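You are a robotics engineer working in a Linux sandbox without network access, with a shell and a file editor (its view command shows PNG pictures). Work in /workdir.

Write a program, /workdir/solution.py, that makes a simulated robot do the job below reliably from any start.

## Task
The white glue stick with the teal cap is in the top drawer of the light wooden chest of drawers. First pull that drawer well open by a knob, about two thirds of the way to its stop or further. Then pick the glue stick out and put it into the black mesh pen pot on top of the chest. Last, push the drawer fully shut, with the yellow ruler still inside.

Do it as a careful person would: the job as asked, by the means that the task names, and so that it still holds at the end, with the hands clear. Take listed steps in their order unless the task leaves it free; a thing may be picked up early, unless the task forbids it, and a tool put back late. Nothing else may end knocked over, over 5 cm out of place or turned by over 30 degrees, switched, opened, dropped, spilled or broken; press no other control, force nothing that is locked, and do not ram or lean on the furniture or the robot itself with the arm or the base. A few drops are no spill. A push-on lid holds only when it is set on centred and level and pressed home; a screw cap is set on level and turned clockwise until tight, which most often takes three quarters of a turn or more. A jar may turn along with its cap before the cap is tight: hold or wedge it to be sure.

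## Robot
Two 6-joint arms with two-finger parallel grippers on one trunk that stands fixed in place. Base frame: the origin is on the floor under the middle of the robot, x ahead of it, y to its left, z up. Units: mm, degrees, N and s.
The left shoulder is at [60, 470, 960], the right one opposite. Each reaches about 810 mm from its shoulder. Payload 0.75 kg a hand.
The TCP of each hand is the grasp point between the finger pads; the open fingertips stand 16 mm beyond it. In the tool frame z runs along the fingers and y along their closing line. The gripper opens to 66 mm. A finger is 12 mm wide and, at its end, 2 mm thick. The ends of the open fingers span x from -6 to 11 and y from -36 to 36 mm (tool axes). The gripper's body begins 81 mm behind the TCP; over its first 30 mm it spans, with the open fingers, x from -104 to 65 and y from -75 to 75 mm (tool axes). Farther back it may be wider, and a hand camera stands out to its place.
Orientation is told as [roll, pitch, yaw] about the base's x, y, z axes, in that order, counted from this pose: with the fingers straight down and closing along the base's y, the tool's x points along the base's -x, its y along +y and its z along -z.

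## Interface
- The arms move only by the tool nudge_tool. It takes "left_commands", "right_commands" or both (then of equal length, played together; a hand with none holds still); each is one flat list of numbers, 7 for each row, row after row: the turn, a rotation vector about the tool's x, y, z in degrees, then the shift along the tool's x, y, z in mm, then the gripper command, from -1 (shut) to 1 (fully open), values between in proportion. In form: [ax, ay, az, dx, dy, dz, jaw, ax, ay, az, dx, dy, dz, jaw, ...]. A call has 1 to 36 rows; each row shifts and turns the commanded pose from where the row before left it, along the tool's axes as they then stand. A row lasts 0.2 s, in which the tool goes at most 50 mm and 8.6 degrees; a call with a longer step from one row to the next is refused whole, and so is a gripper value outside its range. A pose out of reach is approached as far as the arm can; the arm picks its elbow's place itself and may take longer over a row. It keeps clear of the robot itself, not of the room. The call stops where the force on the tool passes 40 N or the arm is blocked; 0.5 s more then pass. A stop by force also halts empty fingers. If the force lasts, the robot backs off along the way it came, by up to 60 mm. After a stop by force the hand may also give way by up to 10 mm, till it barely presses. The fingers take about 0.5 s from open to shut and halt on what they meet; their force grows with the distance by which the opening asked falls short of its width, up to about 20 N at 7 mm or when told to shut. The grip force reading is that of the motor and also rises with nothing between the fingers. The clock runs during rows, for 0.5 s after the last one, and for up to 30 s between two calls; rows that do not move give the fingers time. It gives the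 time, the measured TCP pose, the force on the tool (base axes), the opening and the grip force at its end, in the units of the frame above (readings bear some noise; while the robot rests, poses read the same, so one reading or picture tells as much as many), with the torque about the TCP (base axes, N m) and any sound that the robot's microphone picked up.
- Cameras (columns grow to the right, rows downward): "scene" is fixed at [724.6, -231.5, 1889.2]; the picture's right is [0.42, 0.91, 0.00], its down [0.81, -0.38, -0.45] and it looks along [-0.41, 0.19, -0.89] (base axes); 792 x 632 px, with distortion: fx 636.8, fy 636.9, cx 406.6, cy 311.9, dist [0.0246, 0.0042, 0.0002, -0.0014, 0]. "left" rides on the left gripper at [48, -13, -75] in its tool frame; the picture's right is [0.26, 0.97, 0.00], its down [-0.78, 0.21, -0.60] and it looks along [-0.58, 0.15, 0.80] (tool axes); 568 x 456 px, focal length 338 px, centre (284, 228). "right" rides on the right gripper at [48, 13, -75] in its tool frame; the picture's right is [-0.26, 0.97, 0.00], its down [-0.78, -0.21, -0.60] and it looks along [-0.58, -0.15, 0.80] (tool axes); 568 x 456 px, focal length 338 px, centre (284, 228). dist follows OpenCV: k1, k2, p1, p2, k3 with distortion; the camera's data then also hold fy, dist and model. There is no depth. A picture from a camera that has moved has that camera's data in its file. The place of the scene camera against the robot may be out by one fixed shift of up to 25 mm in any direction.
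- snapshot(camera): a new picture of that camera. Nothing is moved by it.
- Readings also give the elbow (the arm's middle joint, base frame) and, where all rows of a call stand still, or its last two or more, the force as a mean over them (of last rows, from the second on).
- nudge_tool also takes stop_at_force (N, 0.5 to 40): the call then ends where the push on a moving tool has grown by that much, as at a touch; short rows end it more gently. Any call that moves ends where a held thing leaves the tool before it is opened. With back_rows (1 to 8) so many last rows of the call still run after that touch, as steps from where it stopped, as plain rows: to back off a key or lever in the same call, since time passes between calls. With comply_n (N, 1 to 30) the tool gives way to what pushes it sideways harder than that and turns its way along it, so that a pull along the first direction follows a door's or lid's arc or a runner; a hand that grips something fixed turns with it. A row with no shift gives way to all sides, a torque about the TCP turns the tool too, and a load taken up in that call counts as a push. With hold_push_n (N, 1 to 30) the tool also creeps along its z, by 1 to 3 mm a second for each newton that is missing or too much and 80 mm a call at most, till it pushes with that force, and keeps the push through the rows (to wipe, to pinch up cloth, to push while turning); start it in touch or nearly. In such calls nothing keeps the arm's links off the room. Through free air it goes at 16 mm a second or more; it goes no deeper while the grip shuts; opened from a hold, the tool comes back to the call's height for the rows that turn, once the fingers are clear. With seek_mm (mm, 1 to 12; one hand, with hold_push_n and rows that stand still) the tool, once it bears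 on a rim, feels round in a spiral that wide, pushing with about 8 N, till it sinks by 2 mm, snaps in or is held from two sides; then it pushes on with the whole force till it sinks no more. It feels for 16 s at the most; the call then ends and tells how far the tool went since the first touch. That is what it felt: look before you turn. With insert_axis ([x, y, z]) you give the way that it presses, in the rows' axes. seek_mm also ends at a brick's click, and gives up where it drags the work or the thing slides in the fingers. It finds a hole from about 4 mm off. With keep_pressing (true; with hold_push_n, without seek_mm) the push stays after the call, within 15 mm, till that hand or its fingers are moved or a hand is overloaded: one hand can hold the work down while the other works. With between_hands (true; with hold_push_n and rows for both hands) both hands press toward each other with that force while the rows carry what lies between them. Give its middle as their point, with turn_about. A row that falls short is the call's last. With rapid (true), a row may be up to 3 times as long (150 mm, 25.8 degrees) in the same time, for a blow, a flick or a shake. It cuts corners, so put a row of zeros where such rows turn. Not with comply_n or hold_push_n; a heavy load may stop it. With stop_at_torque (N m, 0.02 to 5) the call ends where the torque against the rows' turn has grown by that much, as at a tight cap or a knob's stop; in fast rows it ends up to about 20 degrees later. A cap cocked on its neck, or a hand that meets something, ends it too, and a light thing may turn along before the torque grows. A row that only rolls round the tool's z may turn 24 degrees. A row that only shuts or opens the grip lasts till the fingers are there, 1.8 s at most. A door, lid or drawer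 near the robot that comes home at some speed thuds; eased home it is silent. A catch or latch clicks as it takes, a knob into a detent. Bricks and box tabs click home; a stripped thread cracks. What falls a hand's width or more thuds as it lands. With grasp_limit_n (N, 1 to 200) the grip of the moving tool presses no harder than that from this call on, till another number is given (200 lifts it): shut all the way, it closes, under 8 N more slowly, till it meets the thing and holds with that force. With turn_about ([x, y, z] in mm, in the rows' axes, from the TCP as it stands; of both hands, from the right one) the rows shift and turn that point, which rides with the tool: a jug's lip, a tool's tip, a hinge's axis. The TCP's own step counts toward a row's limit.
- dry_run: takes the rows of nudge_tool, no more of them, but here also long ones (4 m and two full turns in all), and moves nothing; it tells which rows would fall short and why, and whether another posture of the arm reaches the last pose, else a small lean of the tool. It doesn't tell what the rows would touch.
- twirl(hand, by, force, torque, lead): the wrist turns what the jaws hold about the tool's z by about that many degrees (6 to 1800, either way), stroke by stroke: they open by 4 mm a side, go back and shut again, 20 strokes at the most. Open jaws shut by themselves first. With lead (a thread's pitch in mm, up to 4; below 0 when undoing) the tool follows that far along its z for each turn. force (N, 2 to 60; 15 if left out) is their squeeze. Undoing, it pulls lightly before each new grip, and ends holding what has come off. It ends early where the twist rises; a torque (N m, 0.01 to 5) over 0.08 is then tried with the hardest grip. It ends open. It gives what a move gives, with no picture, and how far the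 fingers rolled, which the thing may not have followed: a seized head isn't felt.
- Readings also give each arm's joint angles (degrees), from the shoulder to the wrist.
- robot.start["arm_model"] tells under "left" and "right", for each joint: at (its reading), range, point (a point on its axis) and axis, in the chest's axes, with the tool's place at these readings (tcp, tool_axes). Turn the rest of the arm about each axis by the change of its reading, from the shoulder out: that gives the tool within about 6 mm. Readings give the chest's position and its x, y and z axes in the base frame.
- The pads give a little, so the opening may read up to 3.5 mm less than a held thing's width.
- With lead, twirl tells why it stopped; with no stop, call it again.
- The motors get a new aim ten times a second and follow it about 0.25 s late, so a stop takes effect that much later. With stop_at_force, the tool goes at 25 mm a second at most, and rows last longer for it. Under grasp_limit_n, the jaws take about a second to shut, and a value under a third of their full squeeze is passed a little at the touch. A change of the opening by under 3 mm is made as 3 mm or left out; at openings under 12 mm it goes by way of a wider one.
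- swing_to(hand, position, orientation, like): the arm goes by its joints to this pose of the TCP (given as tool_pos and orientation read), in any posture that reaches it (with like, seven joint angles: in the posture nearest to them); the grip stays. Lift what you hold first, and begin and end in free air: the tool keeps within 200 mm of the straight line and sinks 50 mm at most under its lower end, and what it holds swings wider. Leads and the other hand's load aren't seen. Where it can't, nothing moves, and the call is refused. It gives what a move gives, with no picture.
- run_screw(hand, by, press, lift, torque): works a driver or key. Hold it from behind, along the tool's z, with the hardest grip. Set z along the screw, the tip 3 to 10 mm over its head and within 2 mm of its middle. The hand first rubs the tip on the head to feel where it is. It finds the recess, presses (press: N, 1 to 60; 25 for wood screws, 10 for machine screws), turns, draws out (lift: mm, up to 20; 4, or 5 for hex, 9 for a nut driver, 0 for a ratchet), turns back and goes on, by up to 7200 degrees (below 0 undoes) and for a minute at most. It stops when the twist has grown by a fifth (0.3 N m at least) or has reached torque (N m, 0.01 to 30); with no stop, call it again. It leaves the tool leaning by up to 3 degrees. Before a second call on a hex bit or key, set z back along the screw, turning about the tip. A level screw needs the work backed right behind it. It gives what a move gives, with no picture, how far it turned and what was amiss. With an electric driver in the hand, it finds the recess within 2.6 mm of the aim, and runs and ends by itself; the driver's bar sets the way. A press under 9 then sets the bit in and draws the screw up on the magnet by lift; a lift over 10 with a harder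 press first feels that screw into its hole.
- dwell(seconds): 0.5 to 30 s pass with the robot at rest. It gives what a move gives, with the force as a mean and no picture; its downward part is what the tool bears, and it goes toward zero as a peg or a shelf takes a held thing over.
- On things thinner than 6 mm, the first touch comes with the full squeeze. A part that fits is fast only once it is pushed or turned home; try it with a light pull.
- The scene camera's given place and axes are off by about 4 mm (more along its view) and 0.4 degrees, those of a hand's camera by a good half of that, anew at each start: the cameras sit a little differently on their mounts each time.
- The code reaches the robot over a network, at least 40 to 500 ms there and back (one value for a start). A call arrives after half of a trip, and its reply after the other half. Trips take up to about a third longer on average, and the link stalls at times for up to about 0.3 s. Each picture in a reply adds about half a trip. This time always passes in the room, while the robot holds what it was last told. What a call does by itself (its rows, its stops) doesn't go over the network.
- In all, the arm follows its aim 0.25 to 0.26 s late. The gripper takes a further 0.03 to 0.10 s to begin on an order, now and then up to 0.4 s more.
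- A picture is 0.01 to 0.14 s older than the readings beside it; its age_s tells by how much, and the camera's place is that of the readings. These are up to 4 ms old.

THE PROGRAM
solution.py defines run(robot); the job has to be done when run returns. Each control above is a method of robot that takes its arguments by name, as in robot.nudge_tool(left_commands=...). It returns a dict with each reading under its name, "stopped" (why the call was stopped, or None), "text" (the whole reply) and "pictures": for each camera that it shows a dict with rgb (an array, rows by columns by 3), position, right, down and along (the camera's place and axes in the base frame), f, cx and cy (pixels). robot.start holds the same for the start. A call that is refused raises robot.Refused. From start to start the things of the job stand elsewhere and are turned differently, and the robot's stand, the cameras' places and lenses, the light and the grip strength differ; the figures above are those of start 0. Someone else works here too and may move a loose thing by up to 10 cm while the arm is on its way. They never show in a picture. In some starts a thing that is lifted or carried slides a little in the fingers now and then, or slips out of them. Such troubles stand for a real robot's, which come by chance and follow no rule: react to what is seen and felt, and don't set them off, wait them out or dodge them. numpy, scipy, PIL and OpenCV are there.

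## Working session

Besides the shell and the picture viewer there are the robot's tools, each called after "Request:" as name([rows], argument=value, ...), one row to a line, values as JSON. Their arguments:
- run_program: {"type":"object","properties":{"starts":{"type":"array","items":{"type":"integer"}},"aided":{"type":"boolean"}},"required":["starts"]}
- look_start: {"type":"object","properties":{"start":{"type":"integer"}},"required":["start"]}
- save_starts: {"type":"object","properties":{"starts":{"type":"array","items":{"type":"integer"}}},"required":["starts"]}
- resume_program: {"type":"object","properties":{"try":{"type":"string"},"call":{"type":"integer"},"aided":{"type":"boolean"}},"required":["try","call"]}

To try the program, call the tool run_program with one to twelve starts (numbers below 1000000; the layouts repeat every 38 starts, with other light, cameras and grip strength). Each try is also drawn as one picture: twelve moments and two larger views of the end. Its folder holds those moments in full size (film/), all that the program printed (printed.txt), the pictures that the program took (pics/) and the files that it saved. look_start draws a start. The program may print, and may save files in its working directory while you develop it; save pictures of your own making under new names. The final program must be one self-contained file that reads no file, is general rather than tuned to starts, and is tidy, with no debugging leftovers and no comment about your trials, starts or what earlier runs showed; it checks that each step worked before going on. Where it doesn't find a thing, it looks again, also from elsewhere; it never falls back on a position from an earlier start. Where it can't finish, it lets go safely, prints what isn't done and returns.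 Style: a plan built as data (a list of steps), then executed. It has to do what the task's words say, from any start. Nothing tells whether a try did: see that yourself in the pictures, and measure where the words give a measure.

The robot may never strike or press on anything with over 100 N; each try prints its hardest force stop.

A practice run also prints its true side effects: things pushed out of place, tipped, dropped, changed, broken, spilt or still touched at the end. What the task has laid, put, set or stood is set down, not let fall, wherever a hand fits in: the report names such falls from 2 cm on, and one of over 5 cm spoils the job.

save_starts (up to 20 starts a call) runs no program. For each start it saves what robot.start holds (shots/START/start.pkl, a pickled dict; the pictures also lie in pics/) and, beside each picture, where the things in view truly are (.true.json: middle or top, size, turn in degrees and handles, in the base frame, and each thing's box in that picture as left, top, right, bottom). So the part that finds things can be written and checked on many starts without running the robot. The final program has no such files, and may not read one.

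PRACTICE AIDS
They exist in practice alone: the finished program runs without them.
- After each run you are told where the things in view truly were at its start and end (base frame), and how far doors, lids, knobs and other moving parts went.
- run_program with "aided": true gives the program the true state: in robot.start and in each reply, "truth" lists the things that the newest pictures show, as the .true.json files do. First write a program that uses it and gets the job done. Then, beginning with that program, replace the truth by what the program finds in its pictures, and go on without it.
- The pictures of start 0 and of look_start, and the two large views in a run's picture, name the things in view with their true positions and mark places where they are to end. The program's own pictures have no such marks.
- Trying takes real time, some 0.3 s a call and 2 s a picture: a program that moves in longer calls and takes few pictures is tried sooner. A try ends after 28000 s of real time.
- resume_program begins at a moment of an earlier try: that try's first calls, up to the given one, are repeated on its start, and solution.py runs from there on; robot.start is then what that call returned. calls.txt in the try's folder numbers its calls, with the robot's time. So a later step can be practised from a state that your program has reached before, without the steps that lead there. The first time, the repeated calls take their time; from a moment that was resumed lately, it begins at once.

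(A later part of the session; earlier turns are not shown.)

```bash
cd /workdir; cat src/40_job.py
```

```text
# ---------------------------------------------------------------- the job

WELL_OPEN, FIRST_OPENING, SHUT = 240.0, 275.0, 3.0
# The worth below which a plan is worth bettering, and that which a second pick costs.
POOR, RELAY_COST = -32.0, 20.0


def holds(arm, radius):
    """Whether the fingers are as far apart as on a round thing of this radius."""
    return -7 < arm.width - 2 * radius < 3


class Job:
    """The steps of the task, and the checks that go with them."""

    def __init__(self, robot):
        self.robot, self.room = robot, Room()
        self.arms = [Arm(robot, side, self.room) for side in ("left", "right")]
        self.arms[0].other, self.arms[1].other = self.arms[::-1]
        self.pictures, self.scene_belief = robot.start["pictures"], None
        self.widest, self.stalls, self.picked_at, self.floor_view = DRAWER_TRAVEL, 0, None, None

    # Looking.

    def snapshot(self, camera):
        return self.robot.snapshot(camera=camera)["pictures"][camera]

    def scene_picture(self, raw, camera):
        """A picture of the scene camera, in which the arms are left out."""
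        covered = np.zeros(raw["rgb"].shape[:2], np.uint8)
        for arm in self.arms:
            centres, radii = arm.spheres(arm.joints, arm.width)
            sizes = (radii + arm.margin(arm.joints) / 2) * raw["f"] / camera.depth(centres)
            for pixel, size in zip(camera.project(centres).astype(int).tolist(), sizes):
                cv2.circle(covered, pixel, int(np.clip(size, 1, 500)), 1, -1)
        return Picture(raw["rgb"], 1 - covered.astype(np.float32))

    def look_over(self, raw=None):
        """A view from the scene camera; it also corrects the drawer's opening."""
        raw, room = raw or self.snapshot("scene"), self.room
        told = Camera.of(raw)

        def camera(numbers):
            return told.nudged(numbers).inside(*chest_frame(numbers[6:]))

        expected = camera(self.scene_belief.mean)
        chest = ChestOutline(expected.place, room.opening)
        match = EdgeMatch(self.scene_picture(raw, expected), lambda numbers: (camera(numbers), chest.at(numbers[9])),
                          self.scene_belief.joined([room.opening], [room.opening_spread + 2]), 900)
        if match.score < GOOD_MATCH:
            return View(expected, match.picture)
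        room.note_opening(match.belief.mean[9], np.sqrt(match.belief.cov[9, 9]) + 1)
        return View(camera(match.belief.mean), match.picture)

    def view_of(self, arm, target, distance, slope=50):
        """A view of a point by a hand's camera, from about this far and this steeply, or None."""
        heading, tilt, roll = combinations(range(0, 360, 15), range(-30, 76, 15), range(-60, 61, 30)).T
        axes = about(2, heading) @ about(1, -tilt) @ about(2, roll) @ np.diag([-1, 1, -1])
        mount = arm.mount()
        eye = target - distance * axes @ unit(mount.axes[2] - 0.25 * mount.axes[1])
        pose = eye - axes @ mount.place, axes
        joints = arm.solve(*pose)
        fit = (arm.ease(pose, arm.width) > 5) & ~hidden(np.tile(target, (len(eye), 1)), eye, chest_boxes(self.room.opening))
        if fit.any():
            fit[fit] = arm.clearance(joints[fit], other_joints=arm.HOME) > arm.margin(arm.joints) + 10
        if not fit.any():
            return None
        cost = np.linalg.norm((joints - arm.joints) * (1, 1, 1, 0.5, 0.5, 0.5), axis=1) + 3 * np.abs(
            np.degrees(np.arcsin(unit(eye - target)[:, 2])) - slope)
        self.park(arm.other)
        arm.travel(joints[np.where(fit, cost, np.inf).argmin()])
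        return arm.look()

    def views_around(self, targets):
        """Views of more and more places: from the scene camera, then from the nearer hand that gets there."""
        yield self.look_over()
        if any([self.park(arm) for arm in self.arms]):
            yield self.look_over()
        for target, distance, slope in targets:
            shoulders = self.room.from_base(np.array([arm.linkage.shoulder for arm in self.arms]))
            for nearest in np.argsort(np.linalg.norm(shoulders - target, axis=1)):
                if view := self.view_of(self.arms[nearest], np.array(target, float), distance, slope):
                    yield view
                    break

    def see_pot(self, view):
        """Notes where a view shows the pot, and tells whether it does."""
        spot = find_pot(view) if view and view.sure else None
        if spot is not None:
            self.room.pot = spot
        return spot is not None

    def see_stick(self, view):
        """Notes where a view shows the stick, and tells whether it does."""
        room = self.room
        guesses = [(quality + 0.1 * is_standing(stick), stick) for quality, stick in stick_guesses(view, room.opening)
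                   if room.has_place_for(stick) and (in_drawer(stick) or self.picked_at is not None)]
        quality, stick = max(guesses, key=lambda guess: guess[0], default=(0, None))
        if quality > 0.6:
            room.stick = sharpened(view, [stick], (5, 5, 4), 2, 4, chest_boxes(room.opening))[1]
        return quality > 0.6

    # Finding things.

    def find_chest(self):
        """Places the chest by the scene picture; the hands' pictures decide between the likely places."""
        pictures, room = self.pictures, self.room
        told = Camera.of(pictures["scene"])
        room.origin, room.axes = np.zeros(3), np.eye(3)
        picture, plate = self.scene_picture(pictures["scene"], told), plate_outline(told.place)
        mounted = EdgeMatch(picture, lambda change: (told.nudged(change), plate), Belief.around(0, [0.3] * 3 + [11] * 3))

        def match_near(place):
            shut = ChestOutline(told.inside(*chest_frame(place)).place, 0).at(0)
            return EdgeMatch(picture, lambda x: (told.nudged(x).inside(*chest_frame(x[6:])), shut),
                             mounted.belief.joined(place, [15, 15, 2]))

        for arm in self.arms:
            arm.calibrate_mount(pictures[arm.side])
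        rough = [match_near(guess) for guess in chest_guesses(told.nudged(mounted.belief.mean), picture)]
        ranked = []
        for match in sorted(rough, key=lambda match: -match.score):
            place = match.belief.mean[6:]
            if len(ranked) < 4 and all((np.abs(place - other.mean[6:]) > (30, 30, 3)).any() for _, other in ranked):
                match = match_near(place)
                room.origin, room.axes = chest_frame(match.belief.mean[6:])
                seen = [arm.match(pictures[arm.side], arm.belief).score for arm in self.arms]
                ranked.append((match.score + np.maximum(seen, 0).sum(), match.belief))
        score, belief = max(ranked, key=lambda entry: entry[0])
        if score < 4 * GOOD_MATCH:
            for arm in self.arms:
                arm.send(arm.linkage.between(arm.aim, arm.aim - (0, 4, 0, 0, 4, 0), 15))
            self.pictures = {camera: self.snapshot(camera) for camera in pictures}
            raise Failure("the pictures do not show it")
        room.origin, room.axes = chest_frame(belief.mean[6:])
        self.scene_belief, self.widest = belief, room.widest_opening()
        for arm in self.arms:
            arm.look(pictures[arm.side])

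    def find_pot(self):
        if not any(map(self.see_pot, self.views_around([((-100, v, TOP_Z), 420, 60) for v in (-250, 0, 250)]))):
            raise Failure("the pictures do not show it")

    def find_stick(self):
        self.room.stick = None
        front = self.room.opening + FACE_BACK
        places = [(u, v, 800, slope) for u, slope in ((front / 2, 65), (-80, 25)) for v in (-200, 200)]
        if self.picked_at is not None:
            places += [(*self.room.pot, TOP_Z, 65)]
        if not any(map(self.see_stick, self.views_around([(place[:3], 380, place[3]) for place in places]))):
            if self.room.opening < self.widest - 25:
                self.pull_to(self.widest - 12)
            raise Failure("the pictures do not show it")

    # The drawer.

    def park(self, arm):
        """Takes an arm home; tells whether it had to move."""
        if away := np.abs(arm.joints - arm.HOME).max() > 5:
            arm.travel(arm.HOME)
        return away

    def grip_knob(self, arm, knob, axes):
        def hold(back):
            return backed(knob_pose(knob, self.room.opening, axes), back)

        self.park(arm.other)
        arm.grip(JAW_MAX)
        if arm.doubt(arm.solve(*hold(STAND_OFF))) > 14:
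            self.view_of(arm, knob_centres(self.room.opening)[knob], 300)
        arm.travel(arm.solve(*hold(STAND_OFF)))
        for back, within in ((35, 3), (0, 1.5)):
            if not arm.look().sure and back:
                raise Failure("the hand's camera does not show the chest")
            arm.slide(*hold(back), pace=8, within=within)
        arm.grip(0)
        if not holds(arm, KNOB_RADIUS):
            raise Failure("the fingers missed the knob")

    def drag(self, arm, goal, overrun):
        """Moves the held drawer to an opening and slowly on by overrun. Tells whether it met a stop there."""
        room, way = self.room, np.sign(goal - self.room.opening)
        (track, axes), gliding, lag_in_glide, halts = arm.pose(arm.aim), False, ARM_GIVE + 10, 0
        room.opening_spread = np.hypot(room.opening_spread, 0.04 * (goal - room.opening) + 3 * way)
        while (left := way * (goal - room.opening)) > 4 - overrun and halts < 3:
            hand, step = arm.pose()[0], np.clip(left - 22, 8, 50)
            along = arm.pose(arm.aim)[0][0] + way * np.linspace(0, step, 3 + int(step / (7 if step > 15 else 3)))[1:]
            lead = way * arm.give(DRAWER_FORCE * OUT)
            path = arm.solve(np.column_stack([along, track[1] + lead[1] * np.minimum((along - hand[0]) / lead[0], 1),
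                                              np.full(len(along), track[2])]), axes)
            if arm.linkage.slack(path).min() < -6:
                return False
            went = arm.send(path, **({"stop_at_force": 15} if gliding and overrun and left < 25 else {}))
            moved, lag = way * (arm.pose()[0][0] - hand[0]), way * (arm.pose(arm.aim)[0][0] - arm.pose()[0][0])
            room.opening += way * moved
            gliding, halts = went and moved > 0.6 * step, halts + (not went)
            lag_in_glide = lag if gliding else lag_in_glide
            if not holds(arm, KNOB_RADIUS):
                room.opening_spread = 25.0
            if not holds(arm, KNOB_RADIUS) or lag > lag_in_glide + 16 or not went and left - moved < 12:
                return left - moved < 25
        return False

    def stroke(self, goal, overrun):
        """Takes the drawer by a knob as near to an opening as one hold allows. Tells whether it met a stop there."""
        arm, knob, axes, reach = plan_stroke(self.arms, self.room.opening, goal)
        self.grip_knob(arm, knob, axes)
        stopped = self.drag(arm, reach, overrun * (reach == goal))
        arm.relax()
        arm.grip(JAW_MAX)
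        arm.slide(*backed(arm.pose(), STAND_OFF))
        if not arm.look().sure:
            self.look_over()
        return stopped and reach == goal

    def pull_to(self, goal):
        """Opens the drawer so far, or till it meets the robot or its stop."""
        self.room.stick = None
        for _ in range(3):
            if goal >= self.widest:
                if self.stroke(max(self.widest, self.room.opening + 5), overrun=35):
                    self.widest, self.stalls = self.room.opening, self.stalls + 1
                    return
            elif self.room.opening < goal - 15:
                self.stroke(goal, overrun=0)

    def open_drawer(self):
        self.pull_to(FIRST_OPENING if self.widest < WELL_OPEN + 25 else min(FIRST_OPENING, self.widest - 20))

    def is_open(self):
        """Where the robot's plate is in the drawer's way, less will do once it has stalled there."""
        return self.room.opening > WELL_OPEN - 18 * min(self.stalls, 2)

    def shut_drawer(self):
        self.stroke(0.0, overrun=20)

    def is_shut(self):
        return self.is_in_pot() and self.room.opening < SHUT

    # The glue stick.

    def free_spots(self):
        """Spots on the drawer's floor, clear of its walls, on which the last view of it shows nothing."""
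        room, view = self.room, self.floor_view
        spots = combinations(np.arange(room.opening + FACE_BACK - 70, 40, -35), range(-270, 271, 45), (BOX_FLOOR,))
        return [spot[:2] for spot in spots[bare(view, spots, chest_boxes(room.opening))]]

    def choose_grasp(self, stick):
        """The best grasp of a stick for taking it to the pot, at once or by a second pick, and its worth."""
        planner, grasps = Planner(self.arms, self.room.pot), grasps_of(self.arms, stick)
        grasp, worth = best_grasp(grasps, planner.into_pot)
        if worth < POOR and grasps:
            relays = planner.relays(self.free_spots())
            return max((grasp, worth), best_grasp(grasps[:60], lambda grasp: plan_relay(
                grasp.arm, grasp.load, relays)[0] - RELAY_COST), key=lambda choice: choice[1])
        return grasp, worth

    def pick(self):
        room = self.room
        if any([self.park(arm) for arm in self.arms]) or self.floor_view is None:
            self.floor_view = self.look_over()
        grasp, worth = self.choose_grasp(room.stick)
        if worth < POOR and in_drawer(room.stick) and room.opening < self.widest - 12 and not self.stalls:
            opening, stick = room.opening, room.stick
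            room.opening, room.stick = self.widest, stick + (self.widest - opening) * OUT
            wider = self.choose_grasp(room.stick)[1]
            room.opening, room.stick = opening, stick
            if wider > worth + 6:
                self.floor_view = None
                return self.pull_to(self.widest)
        if grasp is None:
            raise Failure("there is no room for the hand round it")
        self.take(grasp)

    def take(self, grasp):
        arm, room, planned = grasp.arm, self.room, self.room.stick

        def follow(view):
            """Tells whether the view shows the stick where it was planned for."""
            score, stick = sharpened(view, [room.stick], (4, 4, 4), 2, 4, chest_boxes(room.opening))
            seen = self.see_stick(view)
            if np.abs(room.stick - planned).max() > 20:
                raise Failure("it is no longer where it was")
            if score > GOOD_STICK_MATCH and not seen:
                room.stick = stick
            return seen or score > GOOD_STICK_MATCH

        arm.grip(JAW_MAX)
        if view := self.view_of(arm, np.linspace(*planned, 6)[1], 240):
            follow(view)
        arm.grip(grasp.width)
        arm.travel(arm.solve(*backed(grasp.pose(room.stick), STAND_OFF)))
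        for back, within in ((35, 3), (0, 2), (0, 2)):
            if not follow(arm.look()) and back:
                room.stick = None
                raise Failure("the hand's camera does not show it")
            place, axes = backed(grasp.pose(room.stick), back)
            if np.linalg.norm(place - arm.pose()[0]) > within:
                arm.slide(place, axes, pace=6, within=within)
        arm.grip(0)
        if not holds(arm, STICK_RADIUS):
            raise Failure("the fingers missed it")
        self.picked_at, arm.load, room.holder, room.stick = room.stick, grasp.load, arm, None
        arm.look()
        arm.withdraw()

    def put(self):
        arm, room = self.room.holder, self.room
        view = arm.look()
        if not (self.see_pot(self.look_over()) or self.see_pot(view)):
            self.find_pot()
        worth, way = plan_into_pot(arm, arm.load, room.pot)
        if worth < POOR:
            relay_worth, spot = plan_relay(arm, arm.load, Planner(self.arms, room.pot).relays(self.free_spots()))
            if relay_worth - RELAY_COST > worth:
                return self.stand_on_floor(arm, spot)
        if np.isinf(worth):
            raise Failure("the pot is out of reach")
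        arm.travel(arm.solve(*way(arm.load, room.pot)[0]))
        view = arm.look()
        if not self.see_pot(self.look_over()):
            self.see_pot(view)
        self.set_down(arm, way(arm.load, room.pot), RELEASE_WIDTH)
        self.park(arm)
        self.find_pot()
        self.find_stick()

    def stand_on_floor(self, arm, spot):
        worth, way = plan_onto_floor(arm, arm.load, spot)
        if np.isinf(worth):
            raise Failure("there is no room to set it down")
        arm.travel(arm.solve(*way(arm.load)[0]))
        arm.look()
        self.set_down(arm, way(arm.load), PICK_WIDTHS[1])
        self.find_stick()

    def set_down(self, arm, way, width):
        """Takes the load from the first pose down to the second, opens the fingers so wide and draws back."""
        if arm.ease((np.array([pose[0] for pose in way]), np.array([pose[1] for pose in way])), width,
                    ignore=["load"]).min() < -1:
            raise Failure("things have shifted, and the way down is no longer free")
        arm.slide(*way[0], within=4)
        arm.slide(*way[1], pace=6, within=2.5)
        arm.grip(width)
        place, axes = arm.pose()
        self.room.stick, self.room.holder, arm.load = place + arm.load @ axes.T, None, None
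        arm.withdraw()

    def is_in_pot(self):
        return self.room.in_pot(self.room.stick)

    # Ending and mending.

    def clear_hands(self):
        for arm in self.arms:
            self.park(arm)
        view = self.look_over()
        self.see_pot(view)
        self.see_stick(view)

    def is_done(self):
        return self.is_shut() and all(np.abs(arm.joints - arm.HOME).max() <= 5 for arm in self.arms)

    def recover(self):
        """Frees the hands after a step that went wrong; a stick that is still held stays held."""
        room = self.room
        for arm in self.arms if self.scene_belief else []:
            arm.relax()
            lost = arm is room.holder and not holds(arm, STICK_RADIUS)
            if lost:
                arm.load = None
            if arm.load is None and arm.jaw == -1:
                arm.grip(min(JAW_MAX, max(RELEASE_WIDTH, arm.width + 20)))
                room.opening_spread += 3
            try:
                arm.withdraw()
            finally:
                if lost:
                    room.holder = None

    def give_up(self):
        """Stands a stick that is still held where it came from, and takes the arms home."""
        if self.room.holder:
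            self.stand_on_floor(self.room.holder, self.picked_at[1, :2])
        for arm in self.arms if self.scene_belief else []:
            self.park(arm)
```

```bash
cd /workdir; cat src/30_arm.py
```

```text
# ---------------------------------------------------------------- the arms

class Linkage:
    """The geometry of one arm in the base frame. A pose is a place and the tool's axes."""

    UPPER, FORE, HAND, BEND = 305.9, 300.0, 199.7, 11.31
    LOW, HIGH = np.array([-92, -98, 24, -168, 12, -168]), np.array([92, 66, 165, 168, 120, 168])

    def __init__(self, side):
        mirror = -1 if side == "left" else 1
        self.signs = np.array([mirror, 1, 1, mirror, 1, mirror])
        self.shoulder = np.array([60.0, -470.0 * mirror, 960.0])

    def chain(self, joints):
        """Elbow, wrist and tool axes."""
        q = np.moveaxis(joints * self.signs, -1, 0)
        waist = about(2, q[0])
        elbow = self.shoulder + self.UPPER * (waist @ about(1, q[1] + self.BEND))[..., 2]
        forearm = waist @ about(1, q[1] + q[2])
        return elbow, elbow + self.FORE * forearm[..., 2], forearm @ about(2, q[3]) @ about(1, q[4]) @ about(2, q[5])

    def pose(self, joints):
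        _, wrist, axes = self.chain(joints)
        return wrist + self.HAND * axes[..., 2], axes

    def solve(self, place, axes):
        """The joints for a pose; one that is too far off gives a straight elbow, which has no slack."""
        def angle(a, b, opposite):
            return np.degrees(np.arccos(np.clip((a * a + b * b - opposite ** 2) / (2 * a * b), -1, 1)))

        def bearing(y, x):
            return np.degrees(np.arctan2(y, x))

        x, y, z = np.moveaxis(place - self.HAND * axes[..., 2] - self.shoulder, -1, 0)
        reach, waist = np.sqrt(x * x + y * y + z * z), bearing(y, x)
        lift = bearing(np.hypot(x, y), z) - angle(reach, self.UPPER, self.FORE) - self.BEND
        elbow = 180 - angle(self.UPPER, self.FORE, reach) + self.BEND
        wrist = np.swapaxes(about(2, waist) @ about(1, lift + elbow), -1, -2) @ axes
        return self.signs * np.stack([waist, lift, elbow, bearing(wrist[..., 1, 2], wrist[..., 0, 2]),
                                      np.degrees(np.arccos(np.clip(wrist[..., 2, 2], -1, 1))),
                                      bearing(wrist[..., 2, 1], -wrist[..., 2, 0])], -1)

    def slack(self, joints):
        """Degrees that are left to the nearest end of a joint's useful range."""
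        return np.minimum(joints - self.LOW, self.HIGH - joints).min(-1)

    def between(self, start, end, pace):
        """Joints from start to end, without the first, with the tool going at most pace mm a step."""
        place, axes = self.pose(np.linspace(start, end, 11))
        shift = np.linalg.norm(np.diff(place, axis=0), axis=1).max()
        turn = max(np.linalg.norm(spin_of(np.swapaxes(axes[:-1], 1, 2) @ axes[1:]), axis=1).max(),
                   np.abs(end - start).max() / 10)
        return np.linspace(start, end, 2 + int(10 * max(shift, 5 * turn) / pace))[1:]


class Room:
    """What is known about the chest and the things; gap tells how far points are from all that."""

    ROBOT = np.array([PLATE, [(-60, 370, 835), (140, 570, 1000)], [(-60, -570, 835), (140, -370, 1000)],
                      [(-260, -600, 835), (-120, 600, 2000)]])

    def __init__(self):
        self.origin, self.axes = np.zeros(3), np.eye(3)
        self.opening, self.opening_spread = 0.0, 1.0
        self.pot, self.stick, self.holder = None, None, None

    def from_base(self, points):
        return (points - self.origin) @ self.axes

    def to_base(self, points):
        return self.origin + points @ self.axes.T

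    def note_opening(self, opening, spread):
        self.opening, self.opening_spread = float(np.clip(opening, 0, DRAWER_TRAVEL)), max(spread, 1.0)

    def widest_opening(self):
        """How far the drawer can go before it meets the robot or its stop."""
        openings = np.arange(1, DRAWER_TRAVEL + 1)
        edge = line((FACE_U, -FACE_HALF, PLATE[0, 2]), (FACE_U, FACE_HALF, PLATE[0, 2]))
        gaps = box_distance(self.to_base(edge + openings[:, None, None] * OUT), PLATE).min(1)
        return float(np.cumprod(gaps > 0).sum())

    def in_pot(self, stick):
        return stick is not None and stick[0, 2] > POT_RIM - 20 and np.linalg.norm(stick[0, :2] - self.pot) < POT_RADIUS

    def has_place_for(self, stick):
        """Whether a stick can be there: in the pot, or else clear of it and of the chest."""
        points = np.linspace(*stick, 9)[1:-1]
        from_pot = segment_distance(points, *np.array([(*self.pot, TOP_Z), (*self.pot, POT_RIM)])) - POT_RADIUS
        return self.in_pot(stick) or min(from_pot.min(), box_distance(points, chest_boxes(self.opening)).min()) > 2

    def kept_clear(self, opening):
        """Boxes that the arms stay out of: other things stand on the back of the top, tall ones farthest back."""
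        behind_pot = 0 if self.pot is None else self.pot[0] - POT_RADIUS - 10
        boxes = [[(TOP_BACK, -TOP_HALF - 20, TOP_Z), (min(-160, behind_pot), TOP_HALF, 1330)],
                 [(TOP_BACK, -TOP_HALF, TOP_Z), (-100, TOP_HALF, 965)]]
        if self.stick is None and self.holder is None:
            boxes.append([(BOX_BACK, -BOX_HALF, BOX_FLOOR), (FACE_BACK + opening, BOX_HALF, BOX_RIM)])
        return np.array(boxes)

    def gap(self, points, opening, ignore):
        boxes = [*chest_boxes(opening), *self.kept_clear(opening)]
        for centre in knob_centres(opening)[2 if "knob" in ignore else 0:4]:
            boxes.append(centre + [(FACE_U, -KNOB_RADIUS, -KNOB_RADIUS), (8, KNOB_RADIUS, KNOB_RADIUS)])
        gaps = [box_distance(points, boxes), box_distance(self.to_base(points), self.ROBOT)]
        if self.pot is not None:
            from_wall = np.hypot(points[..., 0] - self.pot[0], points[..., 1] - self.pot[1]) - POT_RADIUS + 1
            gaps.append(np.hypot(from_wall, np.maximum(points[..., 2] - POT_RIM, 0)) - 1)
        if self.stick is not None and "stick" not in ignore:
            gaps.append(segment_distance(points, *np.linspace(*self.stick, 17)[[1, -2]]) - STICK_RADIUS)
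        return np.min(gaps, 0)


class Arm:
    """One arm. Joints are as read; poses are where the hand truly is, in the chest's frame.

    The belief holds the errors of the six joints and of the chest's place.
    """

    SPREAD = [1.2, 0.8, 0.8, 3.0, 2.0, 3.0, 10.0, 10.0, 4.0]
    HOME = np.array([0.0, -19.3, 90.8, 0, 108.9, 0])
    # How far each joint's command runs ahead before the joint's friction gives.
    PLAY = np.array([0.15, 1.0, 0.4, 0.2, 0.25, 0.15])

    def __init__(self, robot, side, room):
        self.robot, self.side, self.room, self.linkage = robot, side, room, Linkage(side)
        self.belief, self.other = Belief.around(0, self.SPREAD), None
        self.jaw, self.load, self.strain = 1.0, None, np.zeros(6)
        self.read(robot.start)
        self.aim = self.joints_at_look = self.joints
        self.told_mount = Camera.of(robot.start["pictures"][side]).inside(*self.linkage.pose(self.joints))
        self.mount_change, self.mount_score = np.zeros(6), 0

    # Where the arm is.

    def read(self, reply):
        roll, pitch, yaw = reply[f"{self.side}_orientation"]
        axes = about(2, yaw) @ about(1, pitch) @ about(0, roll) @ np.diag([-1, 1, -1])
        self.joints = self.linkage.solve(np.array(reply[f"{self.side}_tool_pos"]), axes)
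        self.width = reply[f"{self.side}_grip_width"]

    def pose(self, joints=None, errors=None):
        joints = self.joints if joints is None else joints
        errors = self.belief.mean if errors is None else errors
        place, axes = self.linkage.pose(joints + errors[:6])
        return self.room.from_base(place) + errors[6:9], self.room.axes.T @ axes

    def solve(self, place, axes):
        errors = self.belief.mean
        return self.linkage.solve(self.room.to_base(place - errors[6:]), self.room.axes @ axes) - errors[:6]

    def spheres(self, joints, width, ignore=()):
        """Centres and radii of spheres that cover the hand, its load and the arm."""
        place, axes = self.pose(joints)
        elbow, wrist, _ = self.linkage.chain(joints + self.belief.mean[:6])
        links = [wrist + share * (elbow - wrist) for share in (0.2, 0.4, 0.6, 0.8, 1)]
        links += [elbow + share * (self.linkage.shoulder - elbow) for share in (0.2, 0.4)]
        local, radii = hand_spheres(width)
        load = [] if self.load is None or "load" in ignore else list(np.linspace(*self.load, 9)[1:-1])
        local = np.vstack([local, *load])
        centres = np.concatenate([place[..., None, :] + local @ np.swapaxes(axes, -1, -2),
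                                  self.room.from_base(np.stack(links, -2)) + self.belief.mean[6:]], -2)
        return centres, np.concatenate([radii, [STICK_RADIUS] * len(load), [45.0] * len(links)])

    def clearance(self, joints, width=None, opening=None, ignore=(), other_joints=None):
        """For each posture: the least gap to the room, the other arm and its own forearm."""
        centres, radii = self.spheres(joints, self.width if width is None else width, ignore)
        gaps = self.room.gap(centres, self.room.opening if opening is None else opening, ignore) - radii
        others, other_radii = self.other.spheres(self.other.joints if other_joints is None else other_joints, JAW_MAX)
        apart = cdist([*others[-7:], others[0], *others[other_radii >= 30][:7:2]], centres.reshape(-1, 3)).min(0)
        gaps = np.minimum(gaps, apart.reshape(gaps.shape) - radii - 100)
        body = (radii > STICK_RADIUS) & (radii < 25)
        forearm = segment_distance(centres[..., body, :], centres[..., -7:-6, :], centres[..., -3:-2, :])
        return np.minimum(gaps.min(-1), 3 * (forearm - radii[body] - 25).min(-1))

    def ease(self, pose, width, opening=None, ignore=()):
        """For many poses: the lesser of slack and clearance, with the other arm at home. It must be above 0."""
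        joints = self.solve(*pose)
        ease = self.linkage.slack(joints)
        reached = ease > 0
        if reached.any():
            ease[reached] = np.minimum(ease[reached], self.clearance(joints[reached], width, opening, ignore, self.HOME))
        return ease

    def give(self, force):
        """How far the command must run ahead for a level force: the arm is stiff along its reach, soft across it."""
        reach = unit((self.pose()[0] - self.room.from_base(self.linkage.shoulder)) * (1, 1, 0))
        return 1.6 * force - 1.4 * (force @ reach) * reach

    def faded(self, joints):
        """The belief as it holds for another posture than that of the last look."""
        fade = 0.01 + min(0.12, np.abs(joints - self.joints_at_look).max() / 500)
        return Belief(self.belief.mean, (1 - fade) * self.belief.cov + fade * np.diag(np.square(self.SPREAD)))

    def doubt(self, joints):
        """How far the hand is likely to be from where it is thought to be, in this posture."""
        steps = np.linalg.cholesky(self.faded(joints).cov).T
        moved = [self.pose(joints, self.belief.mean + step)[0] for step in steps]
        return np.linalg.norm(moved - self.pose(joints)[0], 2)

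    def margin(self, joints):
        """The gap to keep in free moves to this posture."""
        return np.clip(2 * self.doubt(joints), 14, 40)

    # Seeing.

    def mount(self):
        return self.told_mount.nudged(self.mount_change)

    def calibrate_mount(self, raw):
        """The open fingers in a picture tell how the camera truly sits on the hand."""
        fingers = finger_outline()
        match = EdgeMatch(Picture(raw["rgb"]), lambda change: (self.told_mount.nudged(change), fingers),
                          Belief.around(0, [0.2] * 3 + [2.0] * 3), 900, noise=1.5)
        if match.score > self.mount_score:
            self.mount_change, self.mount_score = match.belief.mean, match.score

    def see_load(self, raw):
        """Corrects where the stick sits between the fingers, in which it may slide and swivel."""
        view = View(self.mount(), Picture(raw["rgb"], free_of_fingers(self.mount(), self.width, None)))
        along = unit(self.load[1] - self.load[0])
        slid = [(self.load + slide * along - STICK_IN_HAND) @ about(1, swivel).T + STICK_IN_HAND
                for slide, swivel in combinations((0, 12, 24), (-25, 0, 25))]
        score, stick = sharpened(view, slid, (5, 0.7, 5), 1, 10)
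        if score > GOOD_STICK_MATCH:
            self.load = stick * (1, 0, 1)

    def look(self, raw=None):
        """Corrects the belief and the drawer's opening by a picture, a new one unless it is given."""
        raw = raw or self.robot.snapshot(camera=self.side)["pictures"][self.side]
        if self.width > JAW_MAX - 2:
            self.calibrate_mount(raw)
        if self.load is not None:
            self.see_load(raw)
        match, fresh = self.match(raw, self.faded(self.joints)), self.match(raw, Belief.around(0, self.SPREAD))
        if fresh.score > 1.5 * max(match.score, 10) + 25:
            match = fresh
        sure = match.score > GOOD_MATCH
        if sure:
            self.belief, self.joints_at_look = match.belief.first(9), self.joints
            self.room.note_opening(match.belief.mean[9], np.sqrt(match.belief.cov[9, 9]))
        return View(match.model(np.append(self.belief.mean, 0))[0], match.picture, sure)

    def match(self, raw, belief):
        """Matches the chest to one of this hand's pictures."""
        told, mount = Camera.of(raw), self.mount()
        axes = told.axes.T @ self.told_mount.axes
        joints = self.linkage.solve(told.place - axes @ self.told_mount.place, axes)
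        chest = ChestOutline(mount.outside(*self.pose(joints)).place, self.room.opening)
        return EdgeMatch(Picture(raw["rgb"], free_of_fingers(mount, self.width, self.load)),
                         lambda numbers: (mount.outside(*self.pose(joints, numbers)), chest.at(numbers[9])),
                         belief.joined([self.room.opening], [self.room.opening_spread]))

    # Moving.

    def send(self, path, **options):
        """Commands these joints, a row each. Tells whether the rows ran to their end."""
        for first in range(0, len(path), 36):
            aims = np.vstack([self.aim, path[first:first + 36]])
            places, axes = self.linkage.pose(aims)
            back = np.swapaxes(axes[:-1], 1, 2)
            rows = np.column_stack([spin_of(back @ axes[1:]), turned(back, np.diff(places, axis=0)),
                                    np.full(len(back), self.jaw)])
            reply = self.robot.nudge_tool(**{f"{self.side}_commands": rows.ravel().tolist()}, **options)
            self.read(reply)
            if reply["stopped"]:
                self.aim, self.strain = self.joints, np.zeros(6)
                return False
            self.aim, self.strain = aims[-1], self.strains(aims, 1)[-1]
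        return True

    def strains(self, path, gain):
        """How much of each joint's play is taken up along a path whose steps count gain times."""
        return np.array(list(itertools.accumulate(
            gain * np.diff(path, axis=0), lambda strain, step: np.clip(strain + step, -self.PLAY, self.PLAY),
            initial=self.strain)))[1:]

    def grip(self, width, **options):
        self.jaw = 2 * width / JAW_MAX - 1
        self.send(np.tile(self.aim, (4, 1)), **options)

    def relax(self):
        """Takes the command back to where the arm is, so that it presses on nothing."""
        self.send(self.linkage.between(self.aim, self.joints, 10))

    def slide(self, place, axes, pace=10, within=np.inf):
        """Goes straight to a pose, and makes up for what the joints lag till it is within so far of it."""
        for _ in range(4):
            start = self.pose()
            length = max(np.linalg.norm(place - start[0]), 5 * np.linalg.norm(spin_of(start[1].T @ axes)))
            path = np.vstack([self.joints, self.solve(*straight(start, (place, axes), 2 + int(length / pace)))])
            if self.linkage.slack(path[1:]).min() < -4 or np.abs(np.diff(path, axis=0)).max() > 20:
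                raise Failure("a straight move is out of reach")
            sag = self.aim - self.joints - self.strain
            if not self.send(path[1:] + sag + self.strains(path, self.PLAY / 0.15)):
                raise Failure("the hand met something")
            if np.linalg.norm(self.pose()[0] - place) < within:
                return
        if np.linalg.norm(self.pose()[0] - place) > within + 5:
            raise Failure("the hand did not get to its goal")

    def withdraw(self):
        """Takes the hand out of a tight place along the straight line that keeps clearest."""
        place, axes = self.pose()
        ways = combinations((0, 1, 2), (0, 1, 2), (-1, 0, 1), (-1, 0, 1)) @ [-axes[:, 2], UP, OUT / 2, SIDEWAYS / 2]
        lengths = np.arange(5, 151, 5)
        places = place + lengths[:, None] * unit(ways[np.linalg.norm(ways, axis=1) > 0.9])[:, None]
        joints = self.solve(places, axes)
        reached = (self.linkage.slack(joints) > min(0, self.linkage.slack(self.joints) - 1)).cumprod(1)
        reached *= (np.abs(np.diff(joints, axis=1, prepend=joints[:, :1])).max(2) < 6).cumprod(1)
        gaps = self.clearance(joints)
        worth = np.minimum(gaps, 45) - np.cumsum(np.maximum(8 - gaps, 0) ** 2, 1) / 4 - lengths / 20
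        if reached.any() and self.clearance(self.joints) < 40:
            self.slide(places.reshape(-1, 3)[np.where(reached, worth, -np.inf).argmax()], axes)

    def route(self, goal):
        """Stations on a way to these joints that keeps clear of everything, or None."""
        margin = self.margin(goal)
        need = min(margin, self.clearance(np.array([self.joints, goal])).min() - 1)
        random = np.random.default_rng(0)
        vias = random.dirichlet([0.6] * 3, 150) @ [self.joints, goal, self.HOME]
        vias += random.normal((0, -8, 0, 0, 0, 0), (10, 12, 12, 10, 10, 10), vias.shape)
        vias = vias[(self.linkage.slack(vias) > 0) & (self.clearance(vias) > margin)][:60]
        stations = np.vstack([self.joints, goal, vias])
        lengths = np.linalg.norm((stations[:, None] - stations) * (1, 1, 1, 0.4, 0.4, 0.2), axis=-1) + 10
        cleared = set()
        for _ in range(300):
            before, way = dijkstra(lengths, indices=1, return_predecessors=True)[1], [0]
            while before[way[-1]] >= 0:
                way.append(before[way[-1]])
            for leg in sorted(set(zip(way, way[1:])) - cleared):
                if self.clearance(self.linkage.between(*stations[list(leg)], 12)).min() < need:
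                    lengths[leg], lengths[leg[::-1]] = 0, 0
                    break
                cleared.add(leg)
            else:
                return stations[way[1:]] if way[-1] == 1 else None
        return None

    def travel(self, goal, pace=28):
        """Goes to these joints through free air."""
        stations = self.route(goal)
        if stations is None:
            raise Failure("there is no free way for the arm")
        for station in stations:
            if not self.send(self.linkage.between(self.aim, station, pace)):
                raise Failure("the arm met something")
        if np.linalg.norm(self.pose()[0] - self.pose(goal)[0]) > 45:
            raise Failure("the arm did not get to its goal")
```

```bash
cd /workdir; cat src/35_plans.py src/90_run.py devlog.py sm.sh
```

```text
# ---------------------------------------------------------------- choosing how to hold things

KNOB_IN_HAND, STICK_IN_HAND = np.array([2.5, 0.0, 1.0]), np.array([2.5, 0.0, 4.0])
STAND_OFF, PICK_WIDTHS, RELEASE_WIDTH = 80.0, (52.0, 41.0, 34.0), 36.0
# How far the command may have to run ahead of the soft arm before the drawer follows.
ARM_GIVE = 25.0


def backed(pose, distance):
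    """A pose drawn back along the fingers."""
    return pose[0] - distance * pose[1][..., 2], pose[1]


def knob_pose(knob, opening, axes):
    return knob_centres(opening)[knob] - axes @ KNOB_IN_HAND, axes


def plan_stroke(arms, start, goal):
    """The arm, knob and tool axes that take the drawer nearest to an opening in one go, and how far that is."""
    openings = np.linspace(start, goal, 2 + int(abs(goal - start) / 15))
    lead = np.sign(goal - start) * ARM_GIVE
    roll, lean = combinations(range(0, 360, 10), range(-55, 56, 5)).T
    closing = about(0, roll)[..., 1]
    all_axes = hand_axes(closing, spin(lean[:, None] * closing) @ -OUT)
    options = []
    for arm, knob in itertools.product(arms, (0, 1)):
        def ease(axes, opening):
            hold = knob_pose(knob, opening, axes)
            return np.min([arm.ease(backed(hold, back), JAW_MAX, opening, ["knob", "stick"]) for back in (0, STAND_OFF)], 0)

        least, left = ease(all_axes, start), np.arange(len(all_axes))
        for opening in openings[1:]:
            left = left[least[left] > 0]
            pulling = arm.linkage.slack(arm.solve(*knob_pose(knob, opening + lead, all_axes[left])))
            least[left] = np.min([least[left], ease(all_axes[left], opening), 3 + pulling], 0)
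            left = left[least[left] > 0]
            if not len(left):
                break
            worth = np.minimum(least[left], 3) * 5 - np.abs(lean[left]) * 0.4
            options.append((abs(opening - start) / 2 + 40 * (opening == goal) + worth.max() - arm.doubt(arm.joints),
                            arm, knob, all_axes[left[worth.argmax()]], opening))
    if not options:
        raise Failure("no knob can be reached")
    return max(options, key=lambda option: option[0])[1:]


def comfort(ease):
    """What so much room is worth to a plan, from 0 down; without room it is impossible."""
    return np.where(ease > 0, -0.25 * np.maximum(12 - ease, 0) ** 2, -np.inf)


def upright(load, heading, lean, foot):
    """Poses in which a load has its foot at a place and leans by so much; above 0, toward the hand."""
    along = load[1] - load[0]
    angle = np.degrees(np.arctan2(-along[0], along[2]))
    closing = about(2, heading)[..., 1]
    axes = hand_axes(closing, spin((angle + np.copysign(1, angle) * lean)[..., None] * closing) @ -UP)
    return foot - axes @ load[1], axes


def plan_into_pot(arm, load, pot):
    """The worth of the best way to take a load over the pot's rim and down to just above its floor.

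    With it comes a function that gives the two poses of that way for any load and place of the pot.
    """
    heading, lean, fall, shift = combinations(range(0, 360, 10), range(-10, 21, 5), (5, 10, 15, 22, 36), (-8, 0, 8, 16)).T
    away = upright(load, heading, lean + 30, 0)[1][..., 2] * (1, 1, 0)
    foot = np.outer(POT_FLOOR + fall, UP) + shift[:, None] * unit(away)
    at_rim = shift - (POT_RIM - POT_FLOOR - fall) * np.tan(np.radians(lean))

    def way(chosen, load, pot):
        return [upright(load, heading[chosen], np.minimum(lean[chosen] + 15, 25), np.array([*pot, POT_RIM + 25])),
                upright(load, heading[chosen], lean[chosen], foot[chosen] + (*pot, 0))]

    worth = comfort(POT_RADIUS - 2 - STICK_RADIUS - np.maximum(np.abs(shift), np.abs(at_rim)) - 3)
    worth += comfort(arm.linkage.slack(arm.solve(*way(..., load, pot)[0])))
    worth -= 0.5 * fall + np.maximum(fall - 15, 0) + 0.1 * np.abs(lean)
    left = np.flatnonzero(np.isfinite(worth))
    worth[left] += comfort(arm.ease(way(left, load, pot)[1], RELEASE_WIDTH, ignore=["load", "stick"]))
    return worth.max(), functools.partial(way, worth.argmax())


def plan_onto_floor(arm, load, spot):
    """The same for standing a load on the drawer's floor."""
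    heading = np.arange(0.0, 360, 10)

    def way(chosen, load):
        return [upright(load, heading[chosen], 0 * heading[chosen], np.array([*spot, BOX_FLOOR + height]))
                for height in (45, 1)]

    worth = comfort(np.min([arm.ease(pose, PICK_WIDTHS[1], ignore=["load", "stick"]) for pose in way(..., load)], 0))
    return worth.max(), functools.partial(way, worth.argmax())


def plan_relay(arm, load, relays):
    """Of relay spots, each with the worth of going on from there: the best to stand a load on, and its worth."""
    return max(((plan_onto_floor(arm, load, spot)[0] + worth, spot) for worth, spot in relays),
               key=lambda relay: relay[0], default=(-np.inf, None))


class Grasp:
    """A pinch across the stick, so deep below the top of its cap and at this angle to its axis.

    The fingers come open to this width, from the side that has most room.
    """

    def __init__(self, arm, width, depth, angle, stick):
        self.arm, self.width, self.depth, self.angle = arm, width, depth, angle
        along = unit(stick[1] - stick[0])
        closing = circle(np.zeros(3), along, 1, 72)
        self.axes = hand_axes(closing, spin(angle * closing) @ along)
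        ease = np.full(len(closing), np.inf)
        # Round a lying stick, the fingertips have to come close to the floor.
        for back in (0 if is_standing(stick) else 6, STAND_OFF, 35):
            left, (places, axes) = ease > 0, backed(self.pose(stick), back)
            ease[left] = np.minimum(ease[left], arm.ease((places[left], axes[left]), width, ignore=["stick"]))
        worth = comfort(ease) - 0.02 * np.abs(arm.solve(*self.pose(stick)) - arm.HOME).max(1)
        self.axes = self.axes[worth.argmax()]
        self.worth = worth.max() - 0.1 * depth - 0.8 * max(18 - depth, 0) - 0.05 * abs(angle) - 0.03 * (PICK_WIDTHS[0] - width) ** 2
        self.load = (stick - self.pose(stick)[0]) @ self.axes

    def pose(self, stick):
        in_hand = STICK_IN_HAND if is_standing(stick) else STICK_IN_HAND + (0, 0, 3)
        return stick[0] + self.depth * unit(stick[1] - stick[0]) - self.axes @ in_hand, self.axes


def grasps_of(arms, stick, widths=PICK_WIDTHS, depths=(13, 18, 28, 50), spacing=5):
    """The grasps that there is room for, from the best one down."""
    grasps = [Grasp(*choice, stick) for choice in itertools.product(arms, widths, depths, range(-80, 81, spacing))]
    return sorted((grasp for grasp in grasps if np.isfinite(grasp.worth)), key=lambda grasp: -grasp.worth)


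def best_grasp(grasps, worth_after):
    """The grasp that is best together with what follows it, and the worth of both."""
    best, most = None, -np.inf
    for grasp in grasps:
        if grasp.worth > most and (worth := grasp.worth + worth_after(grasp)) > most:
            best, most = grasp, worth
    return best, most


class Planner:
    """Tells what grasps and places are worth for getting the stick into a pot."""

    def __init__(self, arms, pot):
        self.arms, self.pot, self.known = arms, pot, {}

    def into_pot(self, grasp):
        kind = grasp.arm, grasp.depth, grasp.angle
            self.known[kind] = plan_into_pot(grasp.arm, grasp.load, self.pot)[0]
        return self.known[kind]

    def relays(self, spots):
        """The spots from which a standing stick is best taken to the pot, each after its worth."""
        worths = [best_grasp(grasps_of(self.arms, standing_stick(spot, BOX_FLOOR), PICK_WIDTHS[:1], (18,), 10),
                             self.into_pot)[1] for spot in spots]
        return [(worth, spot) for worth, spot in zip(worths, spots) if worth > max(worths) - 15]
# ---------------------------------------------------------------- the plan

Step = collections.namedtuple("Step", "name act is_done")
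PLAN = [
    Step("find the chest of drawers", Job.find_chest, lambda job: job.scene_belief is not None),
    Step("find the pen pot", Job.find_pot, lambda job: job.room.pot is not None),
    Step("pull the drawer well open", Job.open_drawer, Job.is_open),
    Step("find the glue stick", Job.find_stick, lambda job: job.room.stick is not None),
    Step("pick the glue stick out", Job.pick, lambda job: job.room.holder is not None),
    Step("put the glue stick into the pen pot", Job.put, Job.is_in_pot),
    Step("push the drawer fully shut", Job.shut_drawer, Job.is_shut),
    Step("take the hands clear", Job.clear_hands, Job.is_done),
]
MOST_TRIES = 7


def steps_left(job):
    """The steps after the last one whose result holds; so a mishap leads back to the step that mends it."""
    return PLAN[max((k + 1 for k, step in enumerate(PLAN) if step.is_done(job)), default=0):]


def run(robot):
    job, tries = Job(robot), collections.Counter()

    def attempt(name, act):
        try:
            act(job)
        except (Failure, robot.Refused) as failure:
            print(f"{name}: {failure}")
            return False
        return True

    while (left := steps_left(job)) and tries[left[0]] < MOST_TRIES:
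        tries[left[0]] += 1
        if not attempt(left[0].name, left[0].act):
            attempt("free the hands", Job.recover)
    if left:
        attempt("let go", Job.give_up)
    print("Not done: " + "; ".join(step.name for step in left) if left else "Done.")
# ---- development logging
import pickle, time, traceback, copy
np.set_printoptions(suppress=True, linewidth=220, precision=1)
LOG = []
TRACE = []
_print = print
def trace(*a): TRACE.append(' '.join(str(x) for x in a))
def print(*a, **k): trace('PRINT', *a); _print(*a, **k)
class Spy:
    def __init__(s, r): s.r = r; s.start = r.start; s.truth = r.start.get('truth') or []; s.n = 0; s.Refused = r.Refused; s.frame = None; s.seen = {}; s.note()
    def note(s):
        for t in s.truth:
            s.seen[t['name']] = t
            if t['name'] == 'top chest drawer' and s.frame is None:
                u = unit(np.array(t['axis'])); s.frame = np.array(t['handles']).mean(0) * (1, 1, 0) - u * t['now'], np.column_stack([u, np.cross(UP, u), UP])
    def at(s, name):
        for t in s.truth:
            if t['name'] == name and s.frame: return (np.array(t['centre']) - s.frame[0]) @ s.frame[1], t.get('tilt')
    def nudge_tool(s, **k):
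        r = s.r.nudge_tool(**k); s.n += 1; s.last = r
        if r['stopped']: trace('   STOPPED', r['stopped'][:110])
        for l in r['text'].split('\n'):
            if 'sound' in l.lower() or 'heard' in l.lower(): trace('   SOUND', l[:100])
        return r
    def dwell(s, **k): s.n += 1; return s.r.dwell(**k)
    def snapshot(s, **k):
        r = s.r.snapshot(**k); s.n += 1; s.truth = r.get('truth') or []; s.raw = r['pictures'][k['camera']]; s.note(); return r
def tr(arm_or_job, name):
    for t in arm_or_job.robot.truth:
        if t['name'] == name: return t
def slim(raw): return {k: v for k, v in raw.items() if k != 'rgb'}
def state(room): return {k: (getattr(v, 'side', v)) for k, v in room.__dict__.items()}
def lshow(l): return None if l is None else f'{l[0]} ang {np.degrees(np.arctan2(l[0,0]-l[1,0], l[1,2]-l[0,2])):.0f}'
_look, _send, _match, _over, _sp, _ss, _sl = Arm.look, Arm.send, Arm.match, Job.look_over, Job.see_pot, Job.see_stick, Arm.see_load
def look(self, raw=None):
    before = dict(side=self.side, belief=(self.belief.mean.copy(), self.belief.cov.copy()), room=state(self.room), width=self.width, load=self.load, joints=self.joints.copy(), at_look=self.joints_at_look.copy())
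    p0 = self.pose(); self.scores = []
    v = _look(self, raw); p1 = self.pose(); d = tr(self, 'top chest drawer')
    LOG.append(dict(before, n=self.robot.n, raw=slim(raw or self.robot.raw), mount=self.mount_change.copy(), told=(self.told_mount.place, self.told_mount.axes), cam=(v.camera.place, v.camera.axes), after=self.belief.mean.copy(), opening=self.room.opening, truth=self.robot.truth, sure=v.sure, load_after=self.load))
    trace(f'  #{self.robot.n} look {self.side} scores {np.round(self.scores)} err {self.belief.mean} t {self.room.opening:.1f}+-{self.room.opening_spread:.1f} true {d and d["now"]} jump {p1[0]-p0[0]} at {p1[0]} doubt {self.doubt(self.joints):.0f}')
    if self.load is not None: trace(f'     load {lshow(before["load"])} -> {lshow(self.load)} centre {p1[0] + p1[1] @ self.load.mean(0)} tilt {np.degrees(np.arccos((p1[1] @ unit(self.load[0] - self.load[1]))[2] * .99999)):.0f} true {self.robot.at("glue stick")}')
    return v
def over(self, raw=None):
    before = dict(side='scene', room=state(self.room)); v = _over(self, raw); d = tr(self, 'top chest drawer')
    LOG.append(dict(before, n=self.robot.n, raw=slim(raw or self.robot.raw), cam=(v.camera.place, v.camera.axes), opening=self.room.opening, truth=self.robot.truth, free=np.packbits(v.picture.free > 0.5)))
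    trace(f'  #{self.robot.n} scene t {self.room.opening:.1f}+-{self.room.opening_spread:.1f} true {d and d["now"]}')
    return v
def sp(self, view):
    r = _sp(self, view); trace(f'     pot {r} {self.room.pot} true {self.robot.at("pen pot")}'); return r
def ss(self, view):
    r = _ss(self, view); s = self.room.stick; trace(f'     stick {r} {None if s is None else s.mean(0)} true {self.robot.at("glue stick")}'); return r
def match(self, raw, b):
    m = _match(self, raw, b); self.__dict__.setdefault('scores', []).append(m.score); return m
def send(self, path, **k):
    ok = _send(self, path, **k); r = self.robot.last; p = self.pose()
    trace(f'  #{self.robot.n} {self.side[0]} {len(path)} at {p[0]} lag {self.pose(self.aim)[0]-p[0]} q {self.joints.round().astype(int)} F {(np.array(r[self.side+"_force"])@self.room.axes).round().astype(int)} w {self.width} {r[self.side+"_gripper_force"]:.0f} T {r["time"]}')
    return ok
Arm.look, Arm.send, Arm.match, Job.look_over, Job.see_pot, Job.see_stick = look, send, match, over, sp, ss
def brief(y):
    if isinstance(y, Grasp): return f'Grasp({y.arm.side} w{y.width} d{y.depth} a{y.angle} z{(y.axes[:,2]*10).round(1)} {y.worth:.0f})'
    if isinstance(y, (tuple, list)): return [brief(z) for z in y]
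    if isinstance(y, np.ndarray) and y.shape == (3, 3): return (y[:, 2] * 10).round(1).tolist()
    if isinstance(y, np.ndarray): return y.round(1).tolist()
    if isinstance(y, float): return round(float(y), 1)
    if isinstance(y, (View, functools.partial)): return '.'
    return getattr(y, 'side', y)
def traced(f, name, args=True):
    def g(*a, **k):
        t0 = time.process_time()
        if args: trace('>', name, brief(a[1:]))
        r = f(*a, **k)
        if r is not None and not isinstance(r, View) or time.process_time() - t0 > 10: trace('<', name, str(brief(r))[:300], f'cpu {time.process_time()-t0:.1f}')
        return r
    return g
for name in 'find_chest find_pot find_stick view_of grip_knob drag stroke pull_to free_spots choose_grasp pick take put stand_on_floor set_down clear_hands recover give_up'.split(): setattr(Job, name, traced(getattr(Job, name), name))
Arm.withdraw = traced(Arm.withdraw, 'withdraw')
plan_stroke = traced(plan_stroke, 'plan_stroke', False)
PLAN = [Step(s.name, getattr(Job, s.act.__name__), s.is_done) for s in PLAN]
_run = run
def run(robot):
    spy = Spy(robot)
    try: _run(spy)
    except BaseException: print(traceback.format_exc())
    open('trace.txt', 'w').write('\n'.join(TRACE) + '\n')
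    pickle.dump(LOG, open('log.pkl', 'wb'))
#!/bin/bash
# summary of traces
for r in "$@"; do echo "== $r"; grep -E "^(< (choose|plan_stroke|free_spots_)|> (take|set_down|stand_on|recover|give)|PRINT|   STOPPED|   SOUND|     load|     pot)" runs/$r/trace.txt | sed -E 's/stopped in row [0-9]+ //; s/\(the readings.*//; s/\(array//; s/np\.(float|int)64//g' | cut -c1-${W:-170}; done
```

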